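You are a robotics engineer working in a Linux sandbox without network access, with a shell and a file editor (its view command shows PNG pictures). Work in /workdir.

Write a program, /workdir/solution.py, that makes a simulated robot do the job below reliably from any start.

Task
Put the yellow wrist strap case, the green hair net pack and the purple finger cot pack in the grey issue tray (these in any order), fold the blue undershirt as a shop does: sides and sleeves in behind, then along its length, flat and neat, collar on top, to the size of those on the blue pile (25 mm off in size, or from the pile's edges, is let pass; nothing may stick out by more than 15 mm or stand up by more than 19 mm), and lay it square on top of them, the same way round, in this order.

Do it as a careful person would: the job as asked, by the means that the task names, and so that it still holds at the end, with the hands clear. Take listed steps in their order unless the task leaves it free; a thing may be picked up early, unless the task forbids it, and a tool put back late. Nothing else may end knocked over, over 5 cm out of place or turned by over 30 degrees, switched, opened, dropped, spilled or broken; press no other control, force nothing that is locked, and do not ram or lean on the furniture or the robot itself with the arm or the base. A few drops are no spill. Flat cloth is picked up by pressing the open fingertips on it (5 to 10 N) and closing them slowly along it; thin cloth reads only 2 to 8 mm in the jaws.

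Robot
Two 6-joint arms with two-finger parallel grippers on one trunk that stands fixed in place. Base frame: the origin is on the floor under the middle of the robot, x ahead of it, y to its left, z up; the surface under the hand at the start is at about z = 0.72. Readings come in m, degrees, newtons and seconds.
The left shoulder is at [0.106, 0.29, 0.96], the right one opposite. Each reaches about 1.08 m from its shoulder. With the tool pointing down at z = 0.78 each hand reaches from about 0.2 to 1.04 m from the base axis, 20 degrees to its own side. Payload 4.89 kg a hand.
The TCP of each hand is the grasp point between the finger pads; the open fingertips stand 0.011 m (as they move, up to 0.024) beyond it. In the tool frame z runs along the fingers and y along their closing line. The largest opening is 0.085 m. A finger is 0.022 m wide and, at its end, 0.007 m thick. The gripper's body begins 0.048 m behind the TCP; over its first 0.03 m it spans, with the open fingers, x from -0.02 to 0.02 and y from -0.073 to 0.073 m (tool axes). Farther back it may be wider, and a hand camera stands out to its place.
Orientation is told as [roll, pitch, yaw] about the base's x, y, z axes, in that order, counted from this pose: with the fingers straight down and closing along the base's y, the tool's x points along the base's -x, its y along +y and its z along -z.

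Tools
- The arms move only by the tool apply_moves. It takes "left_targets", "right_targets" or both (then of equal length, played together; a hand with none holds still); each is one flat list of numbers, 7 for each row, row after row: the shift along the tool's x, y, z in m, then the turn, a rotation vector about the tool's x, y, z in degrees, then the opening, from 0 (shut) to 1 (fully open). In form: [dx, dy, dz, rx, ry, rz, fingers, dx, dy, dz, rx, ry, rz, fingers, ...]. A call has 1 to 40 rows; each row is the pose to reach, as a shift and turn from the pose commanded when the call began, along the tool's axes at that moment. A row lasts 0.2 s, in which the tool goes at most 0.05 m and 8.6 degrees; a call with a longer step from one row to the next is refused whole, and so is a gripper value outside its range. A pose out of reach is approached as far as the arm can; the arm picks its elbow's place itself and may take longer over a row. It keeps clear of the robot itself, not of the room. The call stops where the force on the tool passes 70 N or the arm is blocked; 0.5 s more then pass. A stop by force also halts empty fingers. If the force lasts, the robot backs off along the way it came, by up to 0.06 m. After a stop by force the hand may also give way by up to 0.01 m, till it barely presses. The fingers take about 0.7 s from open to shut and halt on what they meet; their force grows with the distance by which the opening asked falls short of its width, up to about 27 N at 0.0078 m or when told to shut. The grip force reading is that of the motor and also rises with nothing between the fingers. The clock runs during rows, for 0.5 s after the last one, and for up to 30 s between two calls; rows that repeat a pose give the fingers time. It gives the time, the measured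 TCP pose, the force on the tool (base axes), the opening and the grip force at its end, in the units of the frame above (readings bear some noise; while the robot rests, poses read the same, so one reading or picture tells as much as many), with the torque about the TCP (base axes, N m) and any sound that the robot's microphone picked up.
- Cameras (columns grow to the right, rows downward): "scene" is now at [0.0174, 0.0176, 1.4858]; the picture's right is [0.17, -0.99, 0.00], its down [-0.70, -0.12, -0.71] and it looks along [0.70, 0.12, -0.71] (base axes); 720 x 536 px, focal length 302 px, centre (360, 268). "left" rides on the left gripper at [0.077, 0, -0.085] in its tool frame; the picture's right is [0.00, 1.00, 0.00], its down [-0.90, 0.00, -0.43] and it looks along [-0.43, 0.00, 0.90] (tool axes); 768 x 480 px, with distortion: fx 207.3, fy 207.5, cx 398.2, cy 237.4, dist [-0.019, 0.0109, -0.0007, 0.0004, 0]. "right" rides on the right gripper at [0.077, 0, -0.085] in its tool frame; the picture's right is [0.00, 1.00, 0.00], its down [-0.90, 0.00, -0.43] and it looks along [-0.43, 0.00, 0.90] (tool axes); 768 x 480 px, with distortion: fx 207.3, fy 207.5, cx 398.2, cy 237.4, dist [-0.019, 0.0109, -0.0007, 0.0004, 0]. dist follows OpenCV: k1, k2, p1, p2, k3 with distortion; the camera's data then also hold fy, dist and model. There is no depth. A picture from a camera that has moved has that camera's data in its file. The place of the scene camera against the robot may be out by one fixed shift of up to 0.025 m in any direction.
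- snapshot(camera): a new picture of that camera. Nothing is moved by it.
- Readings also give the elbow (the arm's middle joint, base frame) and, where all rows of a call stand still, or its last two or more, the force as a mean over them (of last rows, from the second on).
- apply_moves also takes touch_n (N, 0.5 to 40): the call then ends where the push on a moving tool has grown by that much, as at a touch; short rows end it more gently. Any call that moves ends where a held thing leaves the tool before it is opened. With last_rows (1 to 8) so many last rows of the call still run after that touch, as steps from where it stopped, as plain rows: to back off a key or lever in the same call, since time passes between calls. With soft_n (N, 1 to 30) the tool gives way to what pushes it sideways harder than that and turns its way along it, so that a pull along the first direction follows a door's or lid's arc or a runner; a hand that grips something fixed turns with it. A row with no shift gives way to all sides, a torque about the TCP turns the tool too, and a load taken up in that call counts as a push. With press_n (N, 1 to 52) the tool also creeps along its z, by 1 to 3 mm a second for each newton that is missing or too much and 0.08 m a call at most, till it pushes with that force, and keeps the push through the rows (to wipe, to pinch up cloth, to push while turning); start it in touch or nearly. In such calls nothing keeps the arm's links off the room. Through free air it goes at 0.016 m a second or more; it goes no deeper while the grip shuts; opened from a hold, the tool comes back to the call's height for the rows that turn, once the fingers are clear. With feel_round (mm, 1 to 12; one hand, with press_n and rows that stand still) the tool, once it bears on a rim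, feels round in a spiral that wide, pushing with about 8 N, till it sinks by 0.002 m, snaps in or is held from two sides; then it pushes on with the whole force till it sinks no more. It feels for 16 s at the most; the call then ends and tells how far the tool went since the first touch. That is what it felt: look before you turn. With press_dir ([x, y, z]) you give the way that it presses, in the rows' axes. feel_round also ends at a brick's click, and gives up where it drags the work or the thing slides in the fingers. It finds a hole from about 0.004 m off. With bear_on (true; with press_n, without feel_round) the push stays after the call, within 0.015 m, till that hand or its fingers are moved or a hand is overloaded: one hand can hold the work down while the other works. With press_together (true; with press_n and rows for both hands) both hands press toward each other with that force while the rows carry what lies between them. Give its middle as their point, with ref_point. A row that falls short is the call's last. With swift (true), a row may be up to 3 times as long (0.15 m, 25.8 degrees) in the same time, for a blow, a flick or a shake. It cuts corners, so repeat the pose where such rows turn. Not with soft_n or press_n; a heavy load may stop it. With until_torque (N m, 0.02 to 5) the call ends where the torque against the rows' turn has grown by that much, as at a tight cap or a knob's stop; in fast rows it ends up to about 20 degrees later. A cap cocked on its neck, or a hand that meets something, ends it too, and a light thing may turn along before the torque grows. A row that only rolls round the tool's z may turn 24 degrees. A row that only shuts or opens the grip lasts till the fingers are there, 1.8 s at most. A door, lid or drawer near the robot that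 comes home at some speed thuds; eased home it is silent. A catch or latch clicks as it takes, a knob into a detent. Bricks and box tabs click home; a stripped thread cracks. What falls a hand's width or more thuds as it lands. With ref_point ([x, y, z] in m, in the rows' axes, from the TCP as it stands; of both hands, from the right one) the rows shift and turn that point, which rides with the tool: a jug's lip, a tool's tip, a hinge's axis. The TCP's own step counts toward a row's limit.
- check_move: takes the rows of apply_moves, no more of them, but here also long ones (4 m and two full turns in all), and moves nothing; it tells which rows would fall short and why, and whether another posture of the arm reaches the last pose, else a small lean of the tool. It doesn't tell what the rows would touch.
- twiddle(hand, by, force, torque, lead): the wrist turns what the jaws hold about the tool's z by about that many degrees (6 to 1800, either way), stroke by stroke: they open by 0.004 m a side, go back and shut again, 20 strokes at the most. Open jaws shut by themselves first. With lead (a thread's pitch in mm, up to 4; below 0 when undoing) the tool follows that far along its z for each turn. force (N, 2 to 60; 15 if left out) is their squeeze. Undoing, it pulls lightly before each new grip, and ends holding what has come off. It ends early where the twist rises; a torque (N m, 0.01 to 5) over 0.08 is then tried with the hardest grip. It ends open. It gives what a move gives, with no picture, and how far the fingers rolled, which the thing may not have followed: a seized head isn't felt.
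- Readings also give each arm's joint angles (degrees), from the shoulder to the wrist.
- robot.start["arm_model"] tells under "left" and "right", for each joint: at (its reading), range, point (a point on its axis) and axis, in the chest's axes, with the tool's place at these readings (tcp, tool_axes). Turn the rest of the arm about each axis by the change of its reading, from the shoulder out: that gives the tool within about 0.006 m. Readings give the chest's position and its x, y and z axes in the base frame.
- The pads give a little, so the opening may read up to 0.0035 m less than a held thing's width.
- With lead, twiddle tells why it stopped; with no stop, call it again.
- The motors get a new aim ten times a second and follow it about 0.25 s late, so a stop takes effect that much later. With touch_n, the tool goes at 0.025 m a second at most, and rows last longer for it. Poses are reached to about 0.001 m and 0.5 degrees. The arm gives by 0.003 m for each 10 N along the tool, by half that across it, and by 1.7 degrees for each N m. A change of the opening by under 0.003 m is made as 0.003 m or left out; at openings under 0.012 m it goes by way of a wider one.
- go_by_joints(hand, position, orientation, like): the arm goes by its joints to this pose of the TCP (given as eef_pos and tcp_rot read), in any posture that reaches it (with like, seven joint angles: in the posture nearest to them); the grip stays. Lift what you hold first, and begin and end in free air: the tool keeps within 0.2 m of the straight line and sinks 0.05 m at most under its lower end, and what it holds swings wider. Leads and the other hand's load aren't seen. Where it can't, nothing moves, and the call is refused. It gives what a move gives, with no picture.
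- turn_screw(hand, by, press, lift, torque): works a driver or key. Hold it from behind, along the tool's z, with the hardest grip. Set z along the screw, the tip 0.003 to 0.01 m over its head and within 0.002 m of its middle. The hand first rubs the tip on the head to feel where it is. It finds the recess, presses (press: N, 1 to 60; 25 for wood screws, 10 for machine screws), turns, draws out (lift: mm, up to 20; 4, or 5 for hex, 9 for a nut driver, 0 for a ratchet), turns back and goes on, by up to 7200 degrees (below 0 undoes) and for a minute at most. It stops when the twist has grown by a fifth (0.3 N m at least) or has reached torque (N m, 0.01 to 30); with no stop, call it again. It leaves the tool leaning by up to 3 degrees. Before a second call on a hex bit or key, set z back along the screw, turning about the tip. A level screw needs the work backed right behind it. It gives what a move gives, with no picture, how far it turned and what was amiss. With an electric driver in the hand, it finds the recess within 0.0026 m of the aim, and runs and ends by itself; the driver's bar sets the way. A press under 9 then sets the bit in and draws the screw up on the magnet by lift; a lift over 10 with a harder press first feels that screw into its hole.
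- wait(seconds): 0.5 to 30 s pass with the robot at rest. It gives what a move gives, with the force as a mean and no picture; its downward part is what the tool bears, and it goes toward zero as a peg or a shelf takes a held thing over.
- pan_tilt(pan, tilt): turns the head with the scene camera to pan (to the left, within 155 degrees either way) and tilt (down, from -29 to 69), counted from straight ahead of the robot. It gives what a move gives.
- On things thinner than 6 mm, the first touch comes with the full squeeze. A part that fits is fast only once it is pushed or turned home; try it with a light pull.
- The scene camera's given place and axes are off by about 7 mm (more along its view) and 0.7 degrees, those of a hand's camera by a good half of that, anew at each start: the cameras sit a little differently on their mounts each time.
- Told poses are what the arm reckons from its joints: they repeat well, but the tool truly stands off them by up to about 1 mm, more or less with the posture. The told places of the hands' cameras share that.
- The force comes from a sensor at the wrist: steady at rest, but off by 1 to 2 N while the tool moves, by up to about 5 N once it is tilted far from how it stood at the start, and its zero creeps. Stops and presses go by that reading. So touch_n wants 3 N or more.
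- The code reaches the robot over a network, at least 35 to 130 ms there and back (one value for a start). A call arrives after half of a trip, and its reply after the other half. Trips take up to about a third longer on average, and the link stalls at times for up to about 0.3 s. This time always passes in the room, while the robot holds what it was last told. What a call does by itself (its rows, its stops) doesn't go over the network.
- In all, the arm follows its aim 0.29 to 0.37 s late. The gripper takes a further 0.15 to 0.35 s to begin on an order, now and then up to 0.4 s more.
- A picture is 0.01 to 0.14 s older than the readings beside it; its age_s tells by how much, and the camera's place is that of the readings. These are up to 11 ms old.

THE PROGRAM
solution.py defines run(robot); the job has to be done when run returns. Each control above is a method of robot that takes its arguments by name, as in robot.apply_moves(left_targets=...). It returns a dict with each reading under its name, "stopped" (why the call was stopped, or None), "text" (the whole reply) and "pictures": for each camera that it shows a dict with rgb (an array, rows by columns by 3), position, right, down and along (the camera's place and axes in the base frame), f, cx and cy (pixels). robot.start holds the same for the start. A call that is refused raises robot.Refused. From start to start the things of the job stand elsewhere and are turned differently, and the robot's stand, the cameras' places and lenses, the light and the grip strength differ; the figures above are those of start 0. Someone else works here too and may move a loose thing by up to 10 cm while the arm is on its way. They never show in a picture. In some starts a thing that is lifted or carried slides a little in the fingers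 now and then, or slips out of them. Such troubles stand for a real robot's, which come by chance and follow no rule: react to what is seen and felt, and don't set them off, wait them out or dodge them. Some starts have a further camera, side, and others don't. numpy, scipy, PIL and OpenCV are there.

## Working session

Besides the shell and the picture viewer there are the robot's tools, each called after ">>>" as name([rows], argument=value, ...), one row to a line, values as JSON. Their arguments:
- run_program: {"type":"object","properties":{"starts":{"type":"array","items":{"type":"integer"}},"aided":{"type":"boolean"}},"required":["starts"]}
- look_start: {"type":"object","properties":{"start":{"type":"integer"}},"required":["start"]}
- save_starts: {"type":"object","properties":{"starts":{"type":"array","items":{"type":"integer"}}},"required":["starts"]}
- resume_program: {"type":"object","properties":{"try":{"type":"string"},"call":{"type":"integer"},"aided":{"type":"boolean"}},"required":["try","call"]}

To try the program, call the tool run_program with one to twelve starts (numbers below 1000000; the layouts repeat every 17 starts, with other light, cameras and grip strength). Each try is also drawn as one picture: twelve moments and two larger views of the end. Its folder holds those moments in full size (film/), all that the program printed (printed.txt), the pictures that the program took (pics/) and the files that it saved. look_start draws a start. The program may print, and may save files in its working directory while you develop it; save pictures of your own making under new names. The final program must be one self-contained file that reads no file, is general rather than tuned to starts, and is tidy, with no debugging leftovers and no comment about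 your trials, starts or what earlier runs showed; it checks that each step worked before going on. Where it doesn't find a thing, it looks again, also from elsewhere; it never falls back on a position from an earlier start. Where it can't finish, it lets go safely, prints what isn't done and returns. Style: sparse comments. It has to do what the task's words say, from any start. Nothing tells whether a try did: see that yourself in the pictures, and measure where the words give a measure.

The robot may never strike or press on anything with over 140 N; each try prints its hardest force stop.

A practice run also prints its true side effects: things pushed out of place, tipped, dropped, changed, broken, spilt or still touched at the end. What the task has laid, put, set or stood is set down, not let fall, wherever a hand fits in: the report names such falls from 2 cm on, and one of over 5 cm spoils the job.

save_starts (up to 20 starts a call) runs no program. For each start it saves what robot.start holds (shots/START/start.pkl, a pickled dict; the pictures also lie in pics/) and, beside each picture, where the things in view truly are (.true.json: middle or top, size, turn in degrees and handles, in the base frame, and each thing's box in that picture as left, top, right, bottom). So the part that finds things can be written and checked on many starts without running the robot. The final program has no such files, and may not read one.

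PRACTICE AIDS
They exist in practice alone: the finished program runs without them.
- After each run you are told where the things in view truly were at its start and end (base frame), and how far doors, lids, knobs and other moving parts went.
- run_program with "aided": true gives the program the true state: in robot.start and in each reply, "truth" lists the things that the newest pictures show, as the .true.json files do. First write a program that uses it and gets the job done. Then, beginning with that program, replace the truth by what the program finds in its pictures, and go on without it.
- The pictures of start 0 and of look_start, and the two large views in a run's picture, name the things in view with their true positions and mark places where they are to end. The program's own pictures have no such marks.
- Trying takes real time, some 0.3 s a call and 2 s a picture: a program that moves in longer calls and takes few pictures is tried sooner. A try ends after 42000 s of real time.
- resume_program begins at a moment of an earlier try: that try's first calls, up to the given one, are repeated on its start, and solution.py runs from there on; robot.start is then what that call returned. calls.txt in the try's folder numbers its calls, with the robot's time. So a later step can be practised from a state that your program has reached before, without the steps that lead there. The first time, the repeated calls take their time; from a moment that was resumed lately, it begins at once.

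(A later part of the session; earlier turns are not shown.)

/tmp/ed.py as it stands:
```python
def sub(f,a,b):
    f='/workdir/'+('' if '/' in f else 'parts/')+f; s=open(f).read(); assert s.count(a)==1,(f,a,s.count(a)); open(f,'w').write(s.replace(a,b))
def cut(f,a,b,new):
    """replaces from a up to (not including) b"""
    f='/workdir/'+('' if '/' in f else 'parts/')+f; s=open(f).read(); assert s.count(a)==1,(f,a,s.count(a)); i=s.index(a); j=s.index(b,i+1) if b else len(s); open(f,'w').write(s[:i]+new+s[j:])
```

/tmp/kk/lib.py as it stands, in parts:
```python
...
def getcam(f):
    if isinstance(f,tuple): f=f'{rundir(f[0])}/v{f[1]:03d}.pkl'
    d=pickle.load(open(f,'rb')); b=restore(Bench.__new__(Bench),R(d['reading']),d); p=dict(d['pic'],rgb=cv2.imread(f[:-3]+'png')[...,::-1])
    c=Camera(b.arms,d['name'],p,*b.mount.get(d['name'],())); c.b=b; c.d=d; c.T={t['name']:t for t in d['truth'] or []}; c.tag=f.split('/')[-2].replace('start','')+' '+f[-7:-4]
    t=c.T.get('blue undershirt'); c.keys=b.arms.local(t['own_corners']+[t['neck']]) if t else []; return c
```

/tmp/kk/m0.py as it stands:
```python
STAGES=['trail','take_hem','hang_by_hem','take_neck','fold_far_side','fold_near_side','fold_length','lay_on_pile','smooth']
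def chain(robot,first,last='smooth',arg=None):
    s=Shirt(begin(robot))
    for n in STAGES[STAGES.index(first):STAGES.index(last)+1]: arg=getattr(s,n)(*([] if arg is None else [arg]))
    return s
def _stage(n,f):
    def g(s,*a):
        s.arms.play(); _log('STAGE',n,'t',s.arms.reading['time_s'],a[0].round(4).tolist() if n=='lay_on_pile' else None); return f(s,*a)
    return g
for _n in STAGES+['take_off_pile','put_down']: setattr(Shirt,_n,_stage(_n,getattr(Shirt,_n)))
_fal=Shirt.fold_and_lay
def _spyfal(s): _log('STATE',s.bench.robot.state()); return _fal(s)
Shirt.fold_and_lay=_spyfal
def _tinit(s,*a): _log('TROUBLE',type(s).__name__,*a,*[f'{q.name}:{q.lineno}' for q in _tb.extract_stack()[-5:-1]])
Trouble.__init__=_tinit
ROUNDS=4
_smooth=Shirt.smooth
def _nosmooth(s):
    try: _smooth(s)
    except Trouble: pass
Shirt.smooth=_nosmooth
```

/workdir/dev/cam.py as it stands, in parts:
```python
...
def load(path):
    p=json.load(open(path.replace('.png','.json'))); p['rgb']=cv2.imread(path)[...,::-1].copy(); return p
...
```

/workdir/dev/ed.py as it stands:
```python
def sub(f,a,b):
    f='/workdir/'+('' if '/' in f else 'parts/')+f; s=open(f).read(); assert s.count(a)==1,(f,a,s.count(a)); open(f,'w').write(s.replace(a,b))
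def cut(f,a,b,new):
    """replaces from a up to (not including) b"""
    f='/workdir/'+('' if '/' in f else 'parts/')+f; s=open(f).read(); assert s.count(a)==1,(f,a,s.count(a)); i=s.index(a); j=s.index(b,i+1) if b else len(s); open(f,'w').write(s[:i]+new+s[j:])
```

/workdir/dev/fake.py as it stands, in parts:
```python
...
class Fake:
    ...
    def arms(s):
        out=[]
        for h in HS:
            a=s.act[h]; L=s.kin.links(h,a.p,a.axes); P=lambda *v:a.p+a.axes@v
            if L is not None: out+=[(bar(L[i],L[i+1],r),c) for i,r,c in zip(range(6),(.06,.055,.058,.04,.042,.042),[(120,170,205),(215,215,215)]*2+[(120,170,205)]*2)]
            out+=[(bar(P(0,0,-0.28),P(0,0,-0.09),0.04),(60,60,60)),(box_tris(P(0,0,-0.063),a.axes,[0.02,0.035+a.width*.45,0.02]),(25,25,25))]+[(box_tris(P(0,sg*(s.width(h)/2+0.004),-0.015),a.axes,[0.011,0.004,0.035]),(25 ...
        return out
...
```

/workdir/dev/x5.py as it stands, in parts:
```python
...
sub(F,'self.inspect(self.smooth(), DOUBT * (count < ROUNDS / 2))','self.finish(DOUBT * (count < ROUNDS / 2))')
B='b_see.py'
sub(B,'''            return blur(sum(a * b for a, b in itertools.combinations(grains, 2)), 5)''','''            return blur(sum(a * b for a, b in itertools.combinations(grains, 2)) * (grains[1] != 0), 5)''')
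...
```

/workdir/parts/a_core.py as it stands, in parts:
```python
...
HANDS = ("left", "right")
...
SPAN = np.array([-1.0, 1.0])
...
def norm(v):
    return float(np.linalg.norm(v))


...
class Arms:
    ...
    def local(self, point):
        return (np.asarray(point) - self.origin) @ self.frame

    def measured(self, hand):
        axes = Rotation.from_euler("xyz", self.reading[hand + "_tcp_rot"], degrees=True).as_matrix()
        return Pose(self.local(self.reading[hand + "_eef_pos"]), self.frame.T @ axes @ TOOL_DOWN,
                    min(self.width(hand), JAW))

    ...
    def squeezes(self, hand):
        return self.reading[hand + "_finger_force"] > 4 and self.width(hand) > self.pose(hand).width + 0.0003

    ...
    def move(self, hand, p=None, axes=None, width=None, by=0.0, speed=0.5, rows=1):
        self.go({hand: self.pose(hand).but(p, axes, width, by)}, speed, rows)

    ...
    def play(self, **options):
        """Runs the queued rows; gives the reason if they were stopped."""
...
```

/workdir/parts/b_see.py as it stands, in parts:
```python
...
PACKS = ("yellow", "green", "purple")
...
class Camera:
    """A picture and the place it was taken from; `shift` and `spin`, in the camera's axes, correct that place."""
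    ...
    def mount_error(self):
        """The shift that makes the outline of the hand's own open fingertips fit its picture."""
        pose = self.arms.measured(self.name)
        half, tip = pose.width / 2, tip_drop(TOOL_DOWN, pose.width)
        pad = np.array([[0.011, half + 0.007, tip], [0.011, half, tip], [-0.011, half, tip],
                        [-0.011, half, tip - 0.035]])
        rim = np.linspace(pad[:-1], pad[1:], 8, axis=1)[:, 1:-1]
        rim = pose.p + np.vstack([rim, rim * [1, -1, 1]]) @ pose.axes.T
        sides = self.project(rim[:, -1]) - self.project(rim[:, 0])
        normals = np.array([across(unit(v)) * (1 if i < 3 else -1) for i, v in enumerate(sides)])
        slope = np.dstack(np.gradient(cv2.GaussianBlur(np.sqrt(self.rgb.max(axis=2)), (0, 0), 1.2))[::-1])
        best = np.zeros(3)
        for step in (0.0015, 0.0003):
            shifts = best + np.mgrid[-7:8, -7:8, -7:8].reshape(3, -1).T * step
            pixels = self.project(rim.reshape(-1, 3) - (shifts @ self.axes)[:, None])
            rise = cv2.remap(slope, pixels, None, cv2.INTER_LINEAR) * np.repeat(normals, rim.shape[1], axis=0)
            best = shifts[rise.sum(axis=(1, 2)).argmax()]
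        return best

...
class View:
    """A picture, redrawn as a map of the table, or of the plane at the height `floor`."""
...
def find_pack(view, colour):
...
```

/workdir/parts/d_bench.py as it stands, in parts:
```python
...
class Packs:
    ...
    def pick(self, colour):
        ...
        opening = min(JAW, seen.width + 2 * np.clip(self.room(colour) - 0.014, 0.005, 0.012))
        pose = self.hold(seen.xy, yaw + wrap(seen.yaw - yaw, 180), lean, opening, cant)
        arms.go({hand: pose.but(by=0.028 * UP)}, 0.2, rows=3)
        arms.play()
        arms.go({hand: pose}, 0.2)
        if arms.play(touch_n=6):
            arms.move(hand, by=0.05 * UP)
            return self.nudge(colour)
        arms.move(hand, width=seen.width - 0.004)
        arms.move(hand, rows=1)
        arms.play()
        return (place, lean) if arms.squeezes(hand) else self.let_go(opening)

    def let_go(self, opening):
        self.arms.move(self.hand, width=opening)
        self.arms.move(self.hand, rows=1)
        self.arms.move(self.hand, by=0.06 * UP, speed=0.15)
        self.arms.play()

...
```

```bash
cd /workdir && grep -v STATE runs/071_start138/log.txt | cut -c1-220 | head -50; cat parts/dbg.py | head -70; cat dev/m0.py
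```

```text
  snap v001 right [[0.696, -0.01, 0.002], [0.765, -0.056, 0.002], [0.772, -0.15, 0.001], [0.761, 0.051, 0.001], [0.917, -0.131, 0.002]] top 0.832
  snap v002 right [[0.141, -0.01, 0.002], [0.21, -0.056, 0.002], [0.217, -0.15, 0.001], [0.206, 0.051, 0.001], [0.362, -0.131, 0.002]] top 0.832
  snap v003 scene [[0.141, -0.01, 0.002], [0.21, -0.056, 0.002], [0.217, -0.15, 0.001], [0.206, 0.051, 0.001], [0.362, -0.131, 0.002]] top 0.832
  snap v004 left [[0.141, -0.01, 0.002], [0.21, -0.056, 0.002], [0.217, -0.15, 0.001], [0.206, 0.051, 0.001], [0.362, -0.131, 0.002]] top 0.832
#1 [5s t=2.8] 6 |l [0.052,0.369,0.33] F[0.8,-0.3,0.3] w0.0852 |r [0.191,-0.386,0.48] F[0.7,0.2,0.3] w0.0852 
  snap v005 right [[0.141, -0.01, 0.002], [0.21, -0.056, 0.002], [0.217, -0.15, 0.001], [0.206, 0.051, 0.001], [0.362, -0.131, 0.002]] top 0.832 P0.283,-0.404,-102
#2 [7s t=4.5] 4 |l [0.052,0.369,0.33] F[0.8,-0.8,-0.3] w0.0852 |r [0.224,-0.393,0.121] F[0.0,0.3,-0.4] w0.0295 
#3 [9s t=7.1] 3 touch_n=3 |r [0.224,-0.393,0.082] F[0.6,0.0,-0.2] w0.0295 STOP  row 2 (right hand): the force on the tool changed by as muc
#4 [11s t=8.8] 5 |l [0.052,0.369,0.33] F[0.7,-0.6,-0.5] w0.0852 |r [0.224,-0.384,0.316] F[-0.2,-0.5,-0.3] w0.0852 
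  snap v006 right [[0.141, -0.01, 0.002], [0.21, -0.056, 0.002], [0.217, -0.15, 0.001], [0.206, 0.051, 0.001], [0.362, -0.131, 0.002]] top 0.832 P0.283,-0.404,-102 P0.299,-0.411,-101 P0.293,-0.402,-103
#5 [13s t=11.2] 8 |l [0.052,0.369,0.33] F[0.5,-0.4,-0.2] w0.0852 |r [0.23,-0.251,0.315] F[0.0,0.0,-0.1] w0.0852 
  snap v007 right [[0.141, -0.01, 0.002], [0.21, -0.056, 0.002], [0.217, -0.15, 0.001], [0.206, 0.051, 0.001], [0.362, -0.131, 0.002]] top 0.832 P0.283,-0.404,-102 P0.299,-0.411,-101 P0.293,-0.402,-103
#6 [14s t=12.8] 4 |l [0.143,0.26,0.314] F[0.6,0.6,-0.5] w0.0852 |r [0.23,-0.251,0.315] F[-0.3,-0.2,-0.2] w0.0852 
  snap v008 left [[0.141, -0.01, 0.002], [0.21, -0.056, 0.002], [0.217, -0.15, 0.001], [0.206, 0.051, 0.001], [0.362, -0.131, 0.002]] top 0.832 P0.283,-0.404,-102 P0.299,-0.411,-101 P0.293,-0.402,-103
#7 [16s t=15.2] 8 |l [0.134,0.394,0.314] F[0.1,-0.8,-0.2] w0.0852 |r [0.23,-0.25,0.315] F[0.0,0.0,-0.4] w0.0852 
  snap v009 left [[0.141, -0.01, 0.002], [0.21, -0.056, 0.002], [0.217, -0.15, 0.001], [0.206, 0.051, 0.001], [0.362, -0.131, 0.002]] top 0.832 P0.283,-0.404,-102 P0.299,-0.411,-101 P0.293,-0.402,-103
  snap v010 left [[0.141, -0.01, 0.002], [0.21, -0.056, 0.002], [0.217, -0.15, 0.001], [0.206, 0.051, 0.001], [0.362, -0.131, 0.002]] top 0.832 P0.283,-0.404,-102 P0.299,-0.411,-101 P0.293,-0.402,-103
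#8 [19s t=17.0] 5 |l [0.053,0.392,0.33] F[0.5,0.3,-0.7] w0.0852 |r [0.264,-0.404,0.37] F[1.4,0.5,0.4] w0.0852 
  snap v011 right [[0.141, -0.01, 0.002], [0.21, -0.056, 0.002], [0.217, -0.15, 0.001], [0.206, 0.051, 0.001], [0.362, -0.131, 0.002]] top 0.832 P0.283,-0.404,-102 P0.299,-0.411,-101 P0.293,-0.402,-103
#9 [21s t=19.1] 6 |l [0.204,0.37,0.389] F[0.9,-0.1,0.0] w0.0852 |r [0.21,-0.081,0.369] F[0.9,0.6,-0.3] w0.0852 
  snap v012 left [[0.141, -0.01, 0.002], [0.21, -0.056, 0.002], [0.217, -0.15, 0.001], [0.206, 0.051, 0.001], [0.362, -0.131, 0.002]] top 0.832
#10 [22s t=20.9] 4 |l [0.365,0.453,0.229] F[1.0,-0.5,0.0] w0.0852 |r [0.21,-0.081,0.369] F[0.8,0.4,0.1] w0.0852 
  snap v013 left [[0.141, -0.01, 0.002], [0.21, -0.056, 0.002], [0.217, -0.15, 0.001], [0.206, 0.051, 0.001], [0.362, -0.131, 0.002]] top 0.832
#11 [24s t=22.7] 4 |l [0.257,0.235,0.114] F[0.8,0.1,0.0] w0.0852 |r [0.21,-0.081,0.37] F[0.6,0.7,0.2] w0.0852 
  snap v014 left [[0.141, -0.01, 0.002], [0.21, -0.056, 0.002], [0.217, -0.15, 0.001], [0.206, 0.051, 0.001], [0.362, -0.131, 0.002]] top 0.832
#12 [25s t=24.1] 3 |l [0.255,0.252,0.058] F[1.3,-0.1,-0.1] w0.0725 
#13 [26s t=26.0] 1 touch_n=6 |l [0.255,0.252,0.03] F[1.8,-0.5,-0.3] w0.0725 
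#14 [28s t=27.9] 2 |l [0.254,0.253,0.03] F[0.9,-0.8,-0.5] w0.048 
#15 [31s t=31.4] 10 |l [0.322,0.456,0.076] F[1.2,-0.6,-0.5] w0.048 
  snap v015 right [[0.141, -0.01, 0.002], [0.21, -0.056, 0.002], [0.217, -0.15, 0.001], [0.206, 0.051, 0.001], [0.362, -0.131, 0.002]] top 0.832
  snap v016 left [[0.141, -0.01, 0.002], [0.21, -0.056, 0.002], [0.217, -0.15, 0.001], [0.206, 0.051, 0.001], [0.362, -0.131, 0.002]] top 0.832
slide [-0.0013 -0.    ]
#16 [35s t=34.9] 2 touch_n=3 |l [0.324,0.457,0.039] F[1.3,-0.6,-0.3] w0.048 
#17 [37s t=37.0] 5 |l [0.323,0.457,0.095] F[1.5,0.0,-0.8] w0.0552 
#18 [38s t=38.5] 4 |l [0.203,0.37,0.39] F[0.9,-0.3,-0.6] w0.0852 |r [0.21,-0.081,0.37] F[0.9,0.6,-0.3] w0.0852 
  snap v017 left [[0.141, -0.01, 0.002], [0.21, -0.056, 0.002], [0.217, -0.15, 0.001], [0.206, 0.051, 0.001], [0.362, -0.131, 0.002]] top 0.832
#19 [39s t=40.2] 4 |l [0.364,0.453,0.229] F[0.8,-0.4,-0.4] w0.0852 |r [0.211,-0.081,0.369] F[0.4,0.5,0.5] w0.0852 
  snap v018 left [[0.141, -0.01, 0.002], [0.21, -0.056, 0.002], [0.217, -0.15, 0.001], [0.206, 0.051, 0.001], [0.362, -0.131, 0.002]] top 0.832
#20 [41s t=42.1] 5 |l [0.085,0.328,0.114] F[0.0,0.0,-0.5] w0.0852 |r [0.21,-0.08,0.369] F[1.1,0.3,0.1] w0.0852 
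  snap v019 left [[0.141, -0.01, 0.002], [0.21, -0.056, 0.002], [0.217, -0.15, 0.001], [0.206, 0.051, 0.001], [0.362, -0.131, 0.002]] top 0.832
#21 [43s t=43.6] 3 |l [0.094,0.315,0.058] F[-0.6,0.5,0.4] w0.0612 
#22 [44s t=45.4] 1 touch_n=6 |l [0.094,0.315,0.031] F[0.0,-0.3,0.8] w0.0612 
#23 [46s t=47.8] 2 |l [0.094,0.315,0.031] F[-0.2,-0.5,0.7] w0.0319 
#24 [47s t=49.5] 4 |l [0.094,0.316,0.091] F[-0.2,-0.2,-0.7] w0.0612 
#25 [48s t=51.4] 5 |l [0.203,0.37,0.39] F[0.9,-0.6,0.1] w0.0847 |r [0.21,-0.081,0.37] F[0.8,0.5,-0.3] w0.0852 
  snap v020 left [[0.141, -0.01, 0.002], [0.21, -0.056, 0.002], [0.217, -0.15, 0.001], [0.206, 0.051, 0.001], [0.362, -0.131, 0.002]] top 0.832
#26 [49s t=53.1] 4 |l [0.365,0.452,0.229] F[0.9,0.1,0.5] w0.0847 |r [0.21,-0.081,0.369] F[0.3,0.8,0.2] w0.0852 
  snap v021 left [[0.141, -0.01, 0.002], [0.21, -0.056, 0.002], [0.217, -0.15, 0.001], [0.206, 0.051, 0.001], [0.362, -0.131, 0.002]] top 0.832
#27 [51s t=55.1] 5 |l [0.09,0.329,0.114] F[-0.4,0.3,0.4] w0.0847 |r [0.21,-0.081,0.37] F[1.1,0.7,0.2] w0.0852 
  snap v022 left [[0.141, -0.01, 0.002], [0.21, -0.056, 0.002], [0.217, -0.15, 0.001], [0.206, 0.051, 0.001], [0.362, -0.131, 0.002]] top 0.832


import time as _time, pickle as _pickle, traceback as _tb
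def _log(*a): print(*a, file=open('log.txt', 'a'))
STRICT = True
class Spy:
    def __init__(s, robot):
        s.r = robot; s.start = robot.start; s.t0 = _time.time(); s.n = 0; s.shirt = None; s.things = {}; s.bench = None; s.Refused = robot.Refused; s.k = 0
        s.note(robot.start); print('wall', _time.strftime('%H:%M:%S'))
    def note(s, r):
        for t in r.get('truth') or []:
            s.things[t['name']] = t
            if t['name'] == 'blue undershirt': s.shirt = t
    def keys(s): return s.bench.arms.local(s.shirt['own_corners'] + [s.shirt['neck']])
    def state(s):
        b = s.bench; a = b.arms; bx = lambda q: q and [*map(float, q.xy), float(q.yaw), float(q.length), float(q.width), float(q.height)]
        return dict(origin=a.origin.tolist(), frame=a.frame.tolist(), left_end=b.left_end and float(b.left_end), tray=bx(b.tray), pile=bx(b.pile), shift={h: np.array(v).tolist() for h, v in b.mount.items()})
    def __getattr__(s, name):
        def call(**kw):
            l = getattr(s.r, name)(**kw); s.note(l); a = s.bench.arms; s.n += name != 'snapshot'
            head = f"#{s.n} [{_time.time()-s.t0:.0f}s t={l.get('time_s')}]"
            if name == 'snapshot':
                s.k += 1; p = dict(l['pictures'][kw['camera']]); cv2.imwrite(f'v{s.k:03d}.png', np.array(p.pop('rgb'))[..., ::-1])
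                _pickle.dump(dict(pic=p, name=kw['camera'], reading={k: v for k, v in a.reading.items() if k != 'pictures'}, truth=l.get('truth'), **s.state()), open(f'v{s.k:03d}.pkl', 'wb'))
                t = [t for t in l.get('truth') or [] if t['name'] == 'blue undershirt']
                _log(f'  snap v{s.k:03d}', kw['camera'], *([np.round(s.keys(), 3).tolist(), 'top', t[0]['top_z']] if t else []), *['P%.3f,%.3f,%d' % (*a.local(q['centre'])[:2], q['yaw']) for q in l.get('truth') or [] if q['name'].startswith('folded')])
            else:
                hs = [h for h in HANDS if h + '_targets' in kw]
                _log(head, name if name != 'apply_moves' else len(kw[hs[0] + '_targets']) // 7, *[f'{k}={v}' for k, v in kw.items() if 'targets' not in k and k not in ('swift', 'press_dir')],
                      *[f"|{h[0]} {np.round(a.local(l[h+'_eef_pos']),3).tolist()} F{np.round(l[h+'_wrist_force'] @ a.frame, 1).tolist()} w{l[h+'_gripper_width']}".replace(', ', ',') for h in hs], ('STOP ' + l['stopped'][10:70]) if l['stopped'] else '')
            if STRICT and l.get('stopped') and 'touch_n' not in kw and 'held thing' not in l['stopped']: raise RuntimeError(l['stopped'] + str([l[h + k] for h in HANDS for k in ('_joint angles', '_eef_pos', '_tcp_rot')]))
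            return l
        return call
def restore(b, robot, d):
    b.robot, b.arms = robot, Arms(robot); a = b.arms; a.set_frame(np.array(d['origin']), np.array(d['frame'])); b.left_end = d['left_end']; a.walls = np.array([-1.412, 0.012]) + d['left_end'] if d['left_end'] else a.walls
    b.mount = {h: list(np.array(v).reshape(-1, 3)) for h, v in d['shift'].items()}; b.tray, b.pile = [d[k] and Box(*d[k]) for k in ('tray', 'pile')]
    for h in HANDS:
        if a.width(h) < 0.02 and a.reading[h + '_finger_force'] > 2: a.sent[h].width = 0.0
    return b
def begin(robot, state=None):
    if robot.start['time_s'] > 1: state = STATES[min(STATES, key=lambda t: abs(t - robot.start['time_s']))]
    r = Spy(robot); r.bench = restore(Bench.__new__(Bench), r, state) if state else Bench(r); return r.bench
def logged(f):
    def run(robot):
        try: f(robot)
        except Exception: _log('FAIL', *[f'{q.name}:{q.lineno}' for q in _tb.extract_tb(__import__('sys').exc_info()[2])], _tb.format_exc().splitlines()[-1])
    return run
_play = Arms.play
def _spyplay(s, **kw):
    q = {h: list(s.queue[h]) or [s.sent[h]] for h in HANDS}
    try: return _play(s, **kw)
    except Trouble:
        n = max(map(len, q.values())); P = [{h: q[h][min(i, len(q[h]) - 1)] for h in HANDS} for i in range(n)]; G = [s.gap(p) for p in P]; i = int(np.argmin(G))
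        _log('gaps', np.round(G, 2).tolist(), *[(h, np.round(p.p, 3), np.round(p.axes[:, 2], 2), s.links(h, p.p, p.axes) is not None, round(s.roll(h, p))) for h, p in P[i].items()]); raise
Arms.play = _spyplay
_slide = Packs.slide
def _spyslide(s, *a):
    v = _slide(s, *a); _log('slide', v.round(4)); return v
Packs.slide = _spyslide
_survey = Shirt.survey
def _spysurvey(s):
    try: return _survey(s)
    finally: _log('SURVEY', s.bench.robot.k)
Shirt.survey = _spysurvey
def PEEK(s): pass
STAGES=['pick_up','take_hem','hang_by_hem','take_neck','fold_far_side','fold_near_side','fold_length','lay_on_pile','finish']
def chain(robot,first,last='smooth',arg=None):
    s=Shirt(begin(robot))
    for n in STAGES[STAGES.index(first):STAGES.index(last)+1]: arg=getattr(s,n)(*([] if arg is None else [arg]))
    return s
def _stage(n,f):
    def g(s,*a):
        s.arms.play(); _log('STAGE',n.replace('pick_up','trail').replace('finish','smooth'),'t',s.arms.reading['time_s'],a[0].round(4).tolist() if n=='lay_on_pile' else None); return f(s,*a)
    return g
for _n in STAGES+['take_off_pile','put_down']: setattr(Shirt,_n,_stage(_n,getattr(Shirt,_n)))
_fal=Shirt.fold_and_lay
def _spyfal(s): _log('STATE',s.bench.robot.state()); return _fal(s)
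Shirt.fold_and_lay=_spyfal
def _tinit(s,*a): _log('TROUBLE',type(s).__name__,*a,*[f'{q.name}:{q.lineno}' for q in _tb.extract_stack()[-5:-1]])
Trouble.__init__=_tinit
ROUNDS=4
```

```bash
cd /workdir/dev && ls *.py | tr '\n' ' '; echo; sed -n 1,30p fin.py; python - <<'EOF'
import pickle,glob
for r in sorted(glob.glob('../runs/071_*')):
    d=pickle.load(open(r+'/v012.pkl','rb'))
    print(r[-3:],[(t['name'][:6],t.get('size')) for t in d['truth'] if 'pack' in t['name'] or 'case' in t['name']])
EOF
grep -v "STATE\|snap" ../runs/071_start138/log.txt | cut -c1-100 | grep -A1 "touch_n=6" | grep -v touch | grep '#'
```

```text
a_.py base0.py calls.py cam.py cl.py cloth.py cmp.py core_old.py cu.py dry.py e1.py e2.py e3.py e4.py e5.py e6.py e_common.py ed.py f1.py f2.py f3.py f_bag.py f_lay.py face.py fake.py fin.py fm.py g0.py hl.py hm.py jit.py kin.py kin2.py lay.py lib.py ln.py load.py m0.py m1.py m2.py m3.py m4.py mc.py mklay.py mont.py near.py nk.py p1.py p2.py p3.py park.py pk.py pl.py pm.py pr.py pt.py pv.py raw.py rd.py rp.py rv.py seq.py sh.py sho.py sk.py sp.py st.py states.py t1.py t2.py t3.py t4.py tru.py x1.py x2.py x3.py x4.py x5.py x6.py z.py zm.py 
"""fin.py run[,run] [last]: reliefs"""
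from lib import *
import re
ims=[]
for r in sys.argv[1].split(','):
  K=re.findall(r'SURVEY (\d+)',open(rundir(r)+'/log.txt').read())
  for k in ([K[int(i)] for i in sys.argv[2:]] if sys.argv[2:] and K else K):
    cams=[getcam((r,int(k)-i)) for i in (2,1,0)]; c=cams[1]; p=c.b.pile; t0=time.time()
    try: R_=Relief(cams,p)
    except Trouble as e: print(r,k,e); continue
    Z=R_.height; xy=p.point(R_.cells[...,:1],R_.cells[...,1:]); a=np.uint8(cv2.remap(c.rgb,c.project(np.insert(xy,2,p.height+0.012,axis=2)),None,1).clip(0,255))[::-1,::-1,::-1].copy()
    im=cv2.applyColorMap(np.uint8((Z/0.05).clip(0,1)*255),cv2.COLORMAP_JET); im[~R_.cloth]=0; im=im[::-1,::-1].copy(); q=np.percentile(Z[~grown(~R_.cloth,4)],[10,50,90,100])*1000
    for i in (a,im): cv2.rectangle(i,*[tuple(int(v/R_.STEP) for v in (0.19+s*p.width/2,0.23+s*p.length/2)) for s in (-1,1)],(0,0,255),1)
    px=lambda q:(int((0.19-q[1])/R_.STEP),int((0.23-q[0])/R_.STEP))
    for q_,w in R_.shortfalls(): cv2.arrowedLine(a,px(q_),px(q_+w),(0,255,255),1)
    for q_ in R_.seams(): cv2.circle(a,px(q_),2,(0,255,0),-1)
    t=c.T.get('blue undershirt'); cv2.putText(a,c.tag+(' top %d'%((t['top_z']-0.779)*1000+.5) if t else ''),(4,16),0,0.5,(0,0,255),1); cv2.putText(im,'%d %d %d %d'%tuple(q.round()),(4,16),0,0.5,(255,255,255),1); ims+=[a,im]
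    print(r,k,'out near,right / far,left',*[(R_.edges(m)*1000).round().astype(int).tolist() for m in (R_.cloth,R_.silhouette)],'true',(lambda C:((np.array([-C.min(0),C.max(0)])-[p.length/2,p.width/2])*1000).round().astype(int).tolist())((c.b.arms.local(t['corners'])[:,:2]-p.xy)@np.array([direction(p.yaw),direction(p.yaw+90)]).T) if t else '','%.1fs'%(time.time()-t0))
mont(ims,'/workdir/v/a.png',6 if len(ims)%8 else 8,scale=0.8 if len(ims)%8 else 0.7)
136 [('yellow', [0.08, 0.048, 0.026]), ('green ', [0.084, 0.044, 0.03]), ('purple', [0.076, 0.034, 0.03])]
137 [('yellow', [0.08, 0.048, 0.026]), ('green ', [0.084, 0.044, 0.03]), ('purple', [0.076, 0.034, 0.03])]
138 [('yellow', [0.08, 0.048, 0.026]), ('green ', [0.084, 0.044, 0.03]), ('purple', [0.076, 0.034, 0.03])]
139 [('yellow', [0.08, 0.048, 0.026]), ('green ', [0.084, 0.044, 0.03]), ('purple', [0.076, 0.034, 0.03])]
140 [('yellow', [0.08, 0.048, 0.026]), ('green ', [0.084, 0.044, 0.03]), ('purple', [0.076, 0.034, 0.03])]
141 [('yellow', [0.08, 0.048, 0.026]), ('green ', [0.084, 0.044, 0.03]), ('purple', [0.076, 0.034, 0.03])]
142 [('yellow', [0.08, 0.048, 0.026]), ('green ', [0.084, 0.044, 0.03]), ('purple', [0.076, 0.034, 0.03])]
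143 [('yellow', [0.08, 0.048, 0.026]), ('green ', [0.084, 0.044, 0.03]), ('purple', [0.076, 0.034, 0.03])]
144 [('yellow', [0.08, 0.048, 0.026]), ('green ', [0.084, 0.044, 0.03]), ('purple', [0.076, 0.034, 0.03])]
145 [('yellow', [0.08, 0.048, 0.026]), ('green ', [0.084, 0.044, 0.03]), ('purple', [0.076, 0.034, 0.03])]
146 [('yellow', [0.08, 0.048, 0.026]), ('green ', [0.084, 0.044, 0.03]), ('purple', [0.076, 0.034, 0.03])]
147 [('yellow', [0.08, 0.048, 0.026]), ('green ', [0.084, 0.044, 0.03]), ('purple', [0.076, 0.034, 0.03])]
#14 [28s t=27.9] 2 |l [0.254,0.253,0.03] F[0.9,-0.8,-0.5] w0.048 
#23 [46s t=47.8] 2 |l [0.094,0.315,0.031] F[-0.2,-0.5,0.7] w0.0319 
#30 [58s t=60.9] 2 |l [0.098,0.317,0.031] F[0.0,-0.5,0.6] w0.0401 STOP  row 2 (left hand): the held 
#37 [67s t=73.3] 2 |l [0.103,0.317,0.031] F[0.1,-0.1,0.2] w0.0305 
#47 [81s t=91.3] 2 |l [0.084,0.243,0.03] F[0.1,-0.4,0.8] w0.0324 
#60 [104s t=115.6] 2 |l [0.089,0.244,0.031] F[-0.3,-0.3,0.9] w0.0319 
#70 [121s t=133.6] 2 |l [0.095,0.245,0.031] F[-0.1,-0.1,0.3] w0.0324 
#80 [139s t=151.9] 2 |l [0.1,0.247,0.031] F[0.3,-0.2,0.4] w0.0324 
#87 [151s t=165.4] 2 |l [0.106,0.248,0.031] F[-0.2,-0.2,0.4] w0.0353 STOP  row 2 (left hand): the he
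```

```bash
cd /workdir/dev && cat lib.py | cut -c1-260 | head -40; cat > gp.py <<'EOF'
from lib import *
import re,glob,pickle
for r in sorted(sum([glob.glob(f'../runs/{b}_*') for b in sys.argv[1].split(',')],[])):
    L=[l for l in open(r+'/log.txt') if not l.startswith('STATE')]; out=[]
    for i,l in enumerate(L):
        if 'STAGE' in l: break
        if 'touch_n=6' in l:
            k=int(re.search(r'v(\d+)',L[i-2]).group(1)); w=lambda s:float(re.search(r' w([\d.]+)',s).group(1))*1000
            f=''
            if 'snap' in L[i+3]:
                d=pickle.load(open(r+f'/v{k+1:03d}.pkl','rb')); f='%.0fN'%d['reading']['left_finger_force']
            out.append('%.1f>%.1f %s%s'%(w(l),w(L[i+1]),f,'!' if 'STOP' in L[i+1] else ''))
    print(r[-3:],' | '.join(out))
EOF
python gp.py 070,071
```

```text
import glob,pickle,json,time,sys
from mont import mont
exec(''.join(open(f).read() for f in sorted(glob.glob('/workdir/parts/?_*.py'))))
def start(s): return pickle.load(open(f'/workdir/shots/{s}/start.pkl','rb'))
def truth(s): return {t['name']:t for c in ('left','right','scene') for t in json.load(open(f'/workdir/shots/{s}/pics/000_{c}.true.json'))['things']}
def R(st): return type('R',(),{'start':st})
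def show(v,polys=(),label='',mask=None,scale=1,pts=()):
    im=(v.rgb*190).clip(0,255).astype(np.uint8)[...,::-1].copy(); im[~v.seen]=im[~v.seen]//2+np.uint8([0,0,50])
    if mask is not None: im[mask&grown(~mask,1)]=(0,255,255)
    im=cv2.resize(im,None,fx=scale,fy=scale,interpolation=cv2.INTER_AREA if scale<1 else cv2.INTER_CUBIC); c=lambda p:((((np.array(p)-v.corner)/v.step+0.5)*scale-0.5)*8).astype(np.int32)
    for p in polys: cv2.polylines(im,[c(p)],True,(0,0,255),1,cv2.LINE_AA,3)
    for p in pts: cv2.circle(im,tuple(c(p[:2]).tolist()),24,(0,200,0),-1,cv2.LINE_AA,3)
    im=im.transpose(1,0,2)[::-1,::-1].copy()
    for i,l in enumerate(str(label).split('\n')): cv2.putText(im,l,(4,16+16*i),0,0.5,(0,255,255),1)
    return im
exec(open('/workdir/parts/dbg.py').read())
def rundir(r): return sorted(glob.glob(f'/workdir/runs/{r}*'))[-1] if '_' not in str(r) else '/workdir/runs/'+r.replace('_','_start')
def snaps(r): return sorted(glob.glob(rundir(r)+'/v???.pkl'))
def getcam(f):
    if isinstance(f,tuple): f=f'{rundir(f[0])}/v{f[1]:03d}.pkl'
    d=pickle.load(open(f,'rb')); b=restore(Bench.__new__(Bench),R(d['reading']),d); p=dict(d['pic'],rgb=cv2.imread(f[:-3]+'png')[...,::-1])
    c=Camera(b.arms,d['name'],p,*b.mount.get(d['name'],())); c.b=b; c.d=d; c.T={t['name']:t for t in d['truth'] or []}; c.tag=f.split('/')[-2].replace('start','')+' '+f[-7:-4]
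    t=c.T.get('blue undershirt'); c.keys=b.arms.local(t['own_corners']+[t['neck']]) if t else []; return c
119 69.2>43.6 6N | 69.2>48.0 20N | 58.8>33.6 10N
121 58.1>33.4 7N | 68.0>43.3 9N | 69.9>47.9 19N
122 69.9>43.7 10N | 70.3>47.9 24N | 69.5>43.3 9N | 59.3>33.4 7N
123 70.3>47.9  | 70.3>47.9 18N | 58.8>33.6 7N | 68.3>43.7 9N
124 59.2>33.5 8N | 68.5>40.3  | 68.8>43.1 8N | 70.7>48.0 17N
126 58.3>33.2 11N | 64.5>42.4  | 54.0>43.2 12N | 70.7>48.1 25N
128 70.1>48.0 21N | 58.8>33.6 10N | 67.9>43.2 13N
129 70.5>48.0 21N | 68.4>43.6 13N | 59.2>33.5 10N
130 71.3>48.1 29N | 69.2>43.2 12N | 59.1>30.8  | 58.4>33.1 16N
131 58.9>33.1 16N | 69.4>48.0 42N | 68.6>43.7 14N
134 58.5>33.3 12N | 69.2>43.1 12N | 70.3>47.9 25N
135 68.4>43.3 14N | 59.3>33.1 14N | 69.9>47.9 34N
136 68.8>48.0 20N | 66.8>43.2 12N | 57.1>33.6 11N
137 59.2>33.7 8N | 71.1>47.9 17N | 68.3>43.2 8N
138 72.5>48.0 18N | 61.2>31.9  | 60.0>40.1 ! | 58.3>30.5  | 59.3>32.4  | 59.3>31.9  | 59.3>32.4  | 59.3>32.4  | 59.5>35.3 !
139 68.6>43.6 8N | 68.6>47.9 19N | 68.3>43.6 8N | 58.1>33.7 8N
140 70.7>47.9 22N | 59.5>33.6 8N | 69.3>43.7 8N
141 59.2>33.5 8N | 68.8>43.7 8N | 70.4>48.0 18N
142 70.3>47.9 38N | 58.8>33.3 16N | 67.9>43.0 18N
143 58.5>33.6 11N | 61.2>43.2 11N | 70.5>42.3  | 70.5>48.0 20N
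144 70.5>48.1 22N | 68.4>43.5 8N | 58.0>33.6 10N
145 70.5>48.1 18N | 58.3>33.6 8N | 67.6>43.5 10N
146 70.7>47.9 30N | 68.9>43.0 14N | 59.2>33.6 13N
147 71.2>47.9 19N | 68.9>43.2 9N | 59.2>33.7 10N
```

```bash
cd /workdir/dev && cat > ge.py <<'EOF'
from lib import *
import re,glob,pickle
from multiprocessing import Pool
def one(r):
    L=[l for l in open(r+'/log.txt') if not l.startswith('STATE')]; out=[]; m=None
    for i,l in enumerate(L):
        if 'STAGE' in l or len(out)>2: break
        if 'touch_n=6' in l:
            k=int(re.search(r'v(\d+)',L[i-2]).group(1)); c=getcam(r+f'/v{k:03d}.pkl'); a=c.b.arms; p=a.measured('left').p
            t=min((t for n,t in c.T.items() if n.split()[0] in PACKS),key=lambda t:norm((a.local(t['centre'])-p)[:2])); xy=a.local(t['centre'])[:2]
            b=find_pack(View(c,x=xy[0]+SPAN*.17,y=xy[1]+SPAN*.17,step=.001),t['name'].split()[0]); m=c.b.mount
            out.append('%s %s'%(t['name'][0],(np.append(b.xy-xy,0)@a.measured('left').axes*1000).round(1)[:2]))
    return r[-3:],m and [(np.array(m[h][0])*1000).round(1).tolist() for h in HANDS],' | '.join(out)
for o in Pool(8).map(one,sorted(sum([glob.glob(f'../runs/{b}_*') for b in sys.argv[1].split(',')],[]))): print(*o)
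EOF
nproc; python ge.py 070,071
```

```text
2
119 [[-0.2, -0.1, 2.9], [0.5, -6.8, 2.7]] g [0.5 0.2] | y [5.  1.4] | p [1.  0.7]
121 [[1.8, 0.8, 9.2], [-4.9, -1.3, 0.3]] p [0.5 0.1] | g [0.9 0.4] | y [2.8 1.3]
122 [[-1.3, -4.2, 0.4], [0.9, 1.7, 5.0]] g [0.5 1.1] | y [3.5 0.2] | g [1.5 1.7]
123 [[4.0, -1.5, 3.9], [4.3, -3.0, 3.0]] y [1.8 1.1] | y [1.8 1.2] | p [0.1 0.9]
124 [[1.7, -1.5, -5.8], [1.3, 0.6, -6.4]] p [ 0.1 -0.4] | g [0.7 0. ] | g [ 0.4 -0.1]
126 [[-0.5, -5.2, 1.0], [3.6, -2.4, 6.3]] p [1.5 0. ] | y [ 3.6 -0.2] | g [1.  0.7]
128 [[-1.5, -3.3, -0.4], [1.5, -1.6, 2.2]] y [ 3.6 -1. ] | p [ 1.7 -0.8] | g [1.7 0.2]
129 [[-1.2, 2.4, 1.0], [-3.9, -1.3, 8.2]] y [2.8 0.5] | g [0.5 0. ] | p [0.2 0.7]
130 [[1.0, 1.0, -4.5], [3.3, -0.6, 5.4]] y [2.4 1.2] | g [ 0.7 -0.1] | p [-0.2 -0.3]
131 [[0.2, -3.7, 7.7], [-4.4, 3.6, 8.7]] p [0.4 0.4] | y [1.4 0.3] | g [ 1.  -0.1]
134 [[-0.2, -0.8, -9.9], [-1.0, -1.3, -3.4]] p [-0.2  0.3] | g [1.  0.5] | y [2.5 0.3]
135 [[-2.1, -3.5, -0.3], [2.7, 1.5, -0.6]] g [0.8 0.1] | p [0.7 0.7] | y [ 2.3 -0.4]
136 [[-3.2, 0.9, 7.4], [3.7, -0.4, 7.9]] y [ 4.4 -0.2] | g [ 1.5 -0.6] | p [ 2.  -0.7]
137 [[-3.1, 1.2, 3.1], [-3.4, 2.5, -2.0]] p [-0.2 -0. ] | y [2.9 0.3] | g [0.6 0.9]
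138 [[11.1, -13.8, -2.9], [2.7, -2.3, 4.1]] y [6.5 4.9] | p [1.4 4.5] | p [1.3 5. ]
139 [[2.2, 0.8, 5.8], [-1.1, 2.6, 3.0]] g [0.5 0.8] | y [2.7 0.1] | g [0.6 0.3]
140 [[-3.6, -1.1, -0.5], [2.7, 0.4, -0.5]] y [ 2.1 -0.6] | p [-0.1 -0.2] | g [ 0.  -0.1]
141 [[-5.2, -1.5, 2.9], [-1.4, -3.1, 1.8]] p [0.3 0.1] | g [0.6 0.5] | y [ 2.1 -0.8]
142 [[-4.5, 1.8, 0.4], [2.2, -2.0, 4.1]] y [ 2.  -0.3] | p [0.3 0.3] | g [ 0.3 -0.3]
143 [[-0.6, -2.6, 2.2], [-1.4, 0.0, -9.2]] p [1.3 0.3] | g [0.1 1.2] | y [2.9 0.4]
144 [[0.7, 0.2, -3.3], [3.7, -0.1, 3.5]] y [3.  0.3] | g [ 0.4 -0.3] | p [ 0.8 -0.5]
145 [[2.1, 0.1, 5.2], [-1.3, -0.8, 3.0]] y [2.3 0.2] | p [ 0.5 -0.3] | g [-0.2  0.8]
146 [[-2.2, -3.2, 5.1], [3.2, 1.4, 6.1]] y [2. 0.] | g [0.9 0.1] | p [0.7 0.7]
147 [[-5.2, 1.6, -3.0], [-2.1, -3.3, 1.4]] y [2.6 0.1] | g [0.1 0.3] | p [ 0.1 -0. ]
```

```bash
cd /workdir/dev && cat > /tmp/me.py <<'EOF'
import sys; sys.path.insert(0,'.')
from lib import *
for k in (4,8,9,10,12,13,14,17,19):
    c=getcam(('071_138',k)); 
    if c.name=='left': print(k,(Camera(c.arms,'left',c.picture).mount_error()*1000).round(1),[(np.array(v)*1000).round(1) for v in c.b.mount['left']])
EOF
python /tmp/me.py; cp ../runs/071_start138/pics/000_left.png ../v/a.png
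```

```text
4 [ 9.  -9.  -4.8] [array([ 9. , -9. , -4.8])]
8 [ 1.8 -4.5 12.6] [array([ 9. , -9. , -4.8])]
9 [ 1.5 -3.9 12.6] [array([ 9. , -9. , -4.8])]
10 [ 1.5 -3.9 12.6] [array([ 11.1, -13.8,  -2.9]), array([-40.5, -22.4, -10.8])]
12 [ 3.6 -5.4  9. ] [array([ 11.1, -13.8,  -2.9]), array([-40.5, -22.4, -10.8])]
13 [ 9.3 -9.6 -5.4] [array([ 11.1, -13.8,  -2.9]), array([-40.5, -22.4, -10.8])]
14 [ 11.1 -10.5  -9.9] [array([ 11.1, -13.8,  -2.9]), array([-40.5, -22.4, -10.8])]
17 [ 3.6 -5.7  8.1] [array([ 11.1, -13.8,  -2.9]), array([-40.5, -22.4, -10.8])]
19 [ 1.8 -4.8 12.3] [array([ 11.1, -13.8,  -2.9]), array([-40.5, -22.4, -10.8])]
```

View /workdir/v/a.png

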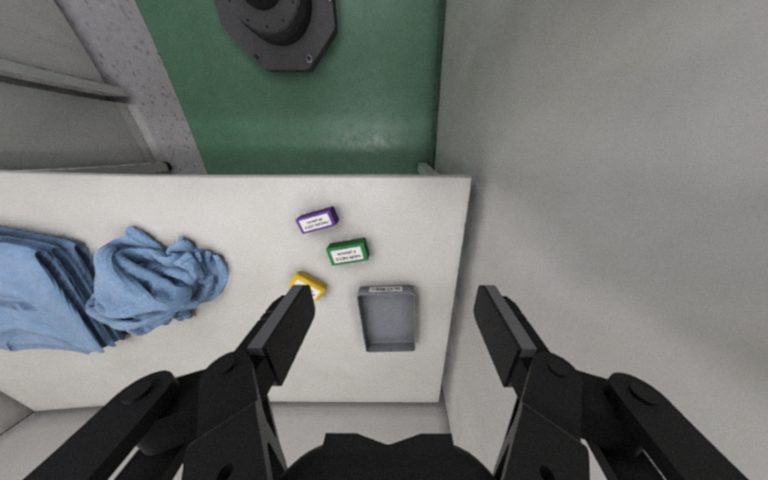

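```bash
cd /workdir/dev && python - <<'EOF'
from ed import *
sub('b_see.py','np.mgrid[-7:8, -7:8, -7:8]','np.mgrid[-7:8, -7:8, -13:14]')
sub('d_bench.py','''        arms.move(hand, width=seen.width - 0.004)
        arms.move(hand, rows=1)
        arms.play()
        return (place, lean) if arms.squeezes(hand) else self.let_go(opening)
''','''        for squeeze in (0.004, 0.007):
            arms.move(hand, width=seen.width - squeeze)
            arms.move(hand, rows=1)
            arms.play()
            if arms.squeezes(hand):
                return place, lean
        return self.let_go(opening)
''')
EOF
cat > /tmp/me.py <<'EOF'
import sys; sys.path.insert(0,'.')
from lib import *
bad=0;n=0
for r in sorted(glob.glob('../runs/06[6-9]_*')+glob.glob('../runs/07[01]_*')):
  try:
    for ks in ((4,8,9,13),(1,6,7,11)):
        E=np.array([(lambda c:Camera(c.arms,c.name,c.picture).mount_error()*1000)(getcam(r+f'/v{k:03d}.pkl')) for k in ks]); n+=1
        if np.ptp(E,axis=0).max()>1.6 or np.abs(E).max()>10: print(r[-12:],E.round(1).tolist())
  except Exception as e: print(r,str(e)[:50])
print(n)
EOF
python /tmp/me.py
```

```text
/066_start77 [[-1.8, -1.2, 0.3], [-2.7, -0.3, 4.2], [-3.0, 0.9, 4.2], [-2.7, 0.0, 3.3]]
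/066_start79 [[-1.8, 4.2, 12.3], [-2.1, 4.2, 12.9], [-2.1, 5.4, 12.9], [-1.5, 3.6, 13.2]]
/066_start79 [[-1.2, 0.3, 2.7], [-0.9, 0.0, 0.9], [-1.8, 0.9, 3.0], [-0.9, 0.0, 1.8]]
/066_start80 [[6.0, -10.2, -7.2], [-0.9, -5.1, 11.1], [-0.9, -5.4, 11.1], [-0.6, -5.7, 10.8]]
/066_start83 [[4.2, -1.8, 10.2], [4.2, -3.0, 9.6], [4.2, -2.4, 10.2], [4.8, -3.0, 9.9]]
/066_start84 [[-2.7, -2.1, -2.1], [-3.3, -0.6, 1.2], [-3.3, -0.9, 0.9], [-3.0, -1.5, 1.5]]
/066_start86 [[1.5, -3.0, 7.5], [1.8, -3.9, 7.2], [1.5, -1.5, 6.3], [1.8, -4.2, 6.9]]
/066_start86 [[3.0, 1.2, -4.8], [3.6, 0.9, -6.0], [3.3, 0.9, -4.2], [3.3, 1.2, -5.7]]
/066_start89 [[-0.3, 2.7, 9.3], [-0.3, 2.7, 9.9], [0.3, 3.9, 9.0], [0.3, 2.1, 8.1]]
067_start100 [[0.3, 1.8, -4.5], [-0.3, 4.2, -2.7], [6.0, -0.9, -21.9], [0.0, 2.4, -3.3]]
067_start101 [[-0.9, -2.4, 3.6], [-0.3, -3.0, 1.8], [-0.6, -2.7, 2.7], [-0.3, -2.7, 3.0]]
067_start102 [[-3.9, 2.7, 9.9], [-3.9, 3.0, 10.8], [-3.9, 3.6, 10.8], [-3.6, 3.0, 11.1]]
/067_start92 [[0.0, 5.7, -12.6], [0.0, 6.0, -12.3], [0.3, 6.0, -12.6], [0.0, 6.0, -12.3]]
068_start103 [[-1.2, -4.2, -0.6], [-1.8, -4.2, -0.3], [-1.5, -3.0, -1.2], [-1.5, -4.8, -0.3]]
068_start107 [[0.9, -3.3, 5.7], [0.3, -1.5, 6.0], [0.6, -3.3, 6.3], [0.6, -3.6, 6.0]]
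068_start110 [[-4.8, -1.8, 5.4], [-3.9, -2.1, 3.6], [-4.2, -2.1, 3.6], [-3.9, -2.1, 2.1]]
068_start113 [[-2.7, -2.1, -2.7], [-1.8, -2.7, -3.9], [-2.4, -3.0, -2.1], [-1.8, -2.4, -3.9]]
../runs/069_start107 [Errno 2] No such file or directory: '../runs/069_
070_start122 [[-1.5, -2.7, 0.0], [-2.7, -2.4, 5.1], [-3.3, -1.5, 4.8], [-3.0, -1.2, 4.8]]
070_start123 [[10.2, -4.2, -14.4], [3.6, -1.2, 3.6], [3.3, 0.9, 3.0], [3.0, -1.2, 3.0]]
070_start124 [[1.8, -0.6, -6.3], [2.4, 0.6, -6.3], [2.1, -0.3, -6.0], [2.1, -1.2, -6.0]]
070_start128 [[0.9, -0.9, 2.7], [1.5, -1.8, 0.9], [1.2, -1.2, 1.2], [1.5, -1.5, 1.2]]
070_start129 [[-4.2, -1.2, 8.1], [-4.2, -0.9, 7.8], [-3.9, -1.2, 7.5], [-6.0, -2.7, 2.7]]
070_start130 [[2.7, -0.6, 5.4], [3.0, -2.1, 4.8], [3.0, -2.4, 5.1], [2.7, -2.4, 5.4]]
070_start134 [[0.0, -0.9, -9.9], [-0.3, 1.2, -9.9], [-0.3, -0.6, -9.3], [0.0, -0.3, -9.3]]
071_start136 [[-1.5, 0.9, 2.4], [-2.7, 1.8, 5.7], [-2.4, 1.8, 5.7], [-2.4, 1.8, 5.7]]
071_start137 [[-3.3, 3.0, -1.5], [-2.7, 3.0, -3.0], [-3.6, 2.7, -0.9], [-3.3, 3.3, -2.4]]
071_start138 [[1.8, -4.2, 13.8], [1.8, -4.5, 12.6], [1.5, -3.0, 12.9], [2.1, -3.3, 12.9]]
071_start142 [[-0.3, 0.3, -10.8], [-3.3, 3.0, -1.2], [-3.3, 2.7, -0.6], [-3.0, 2.1, -2.4]]
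120
```

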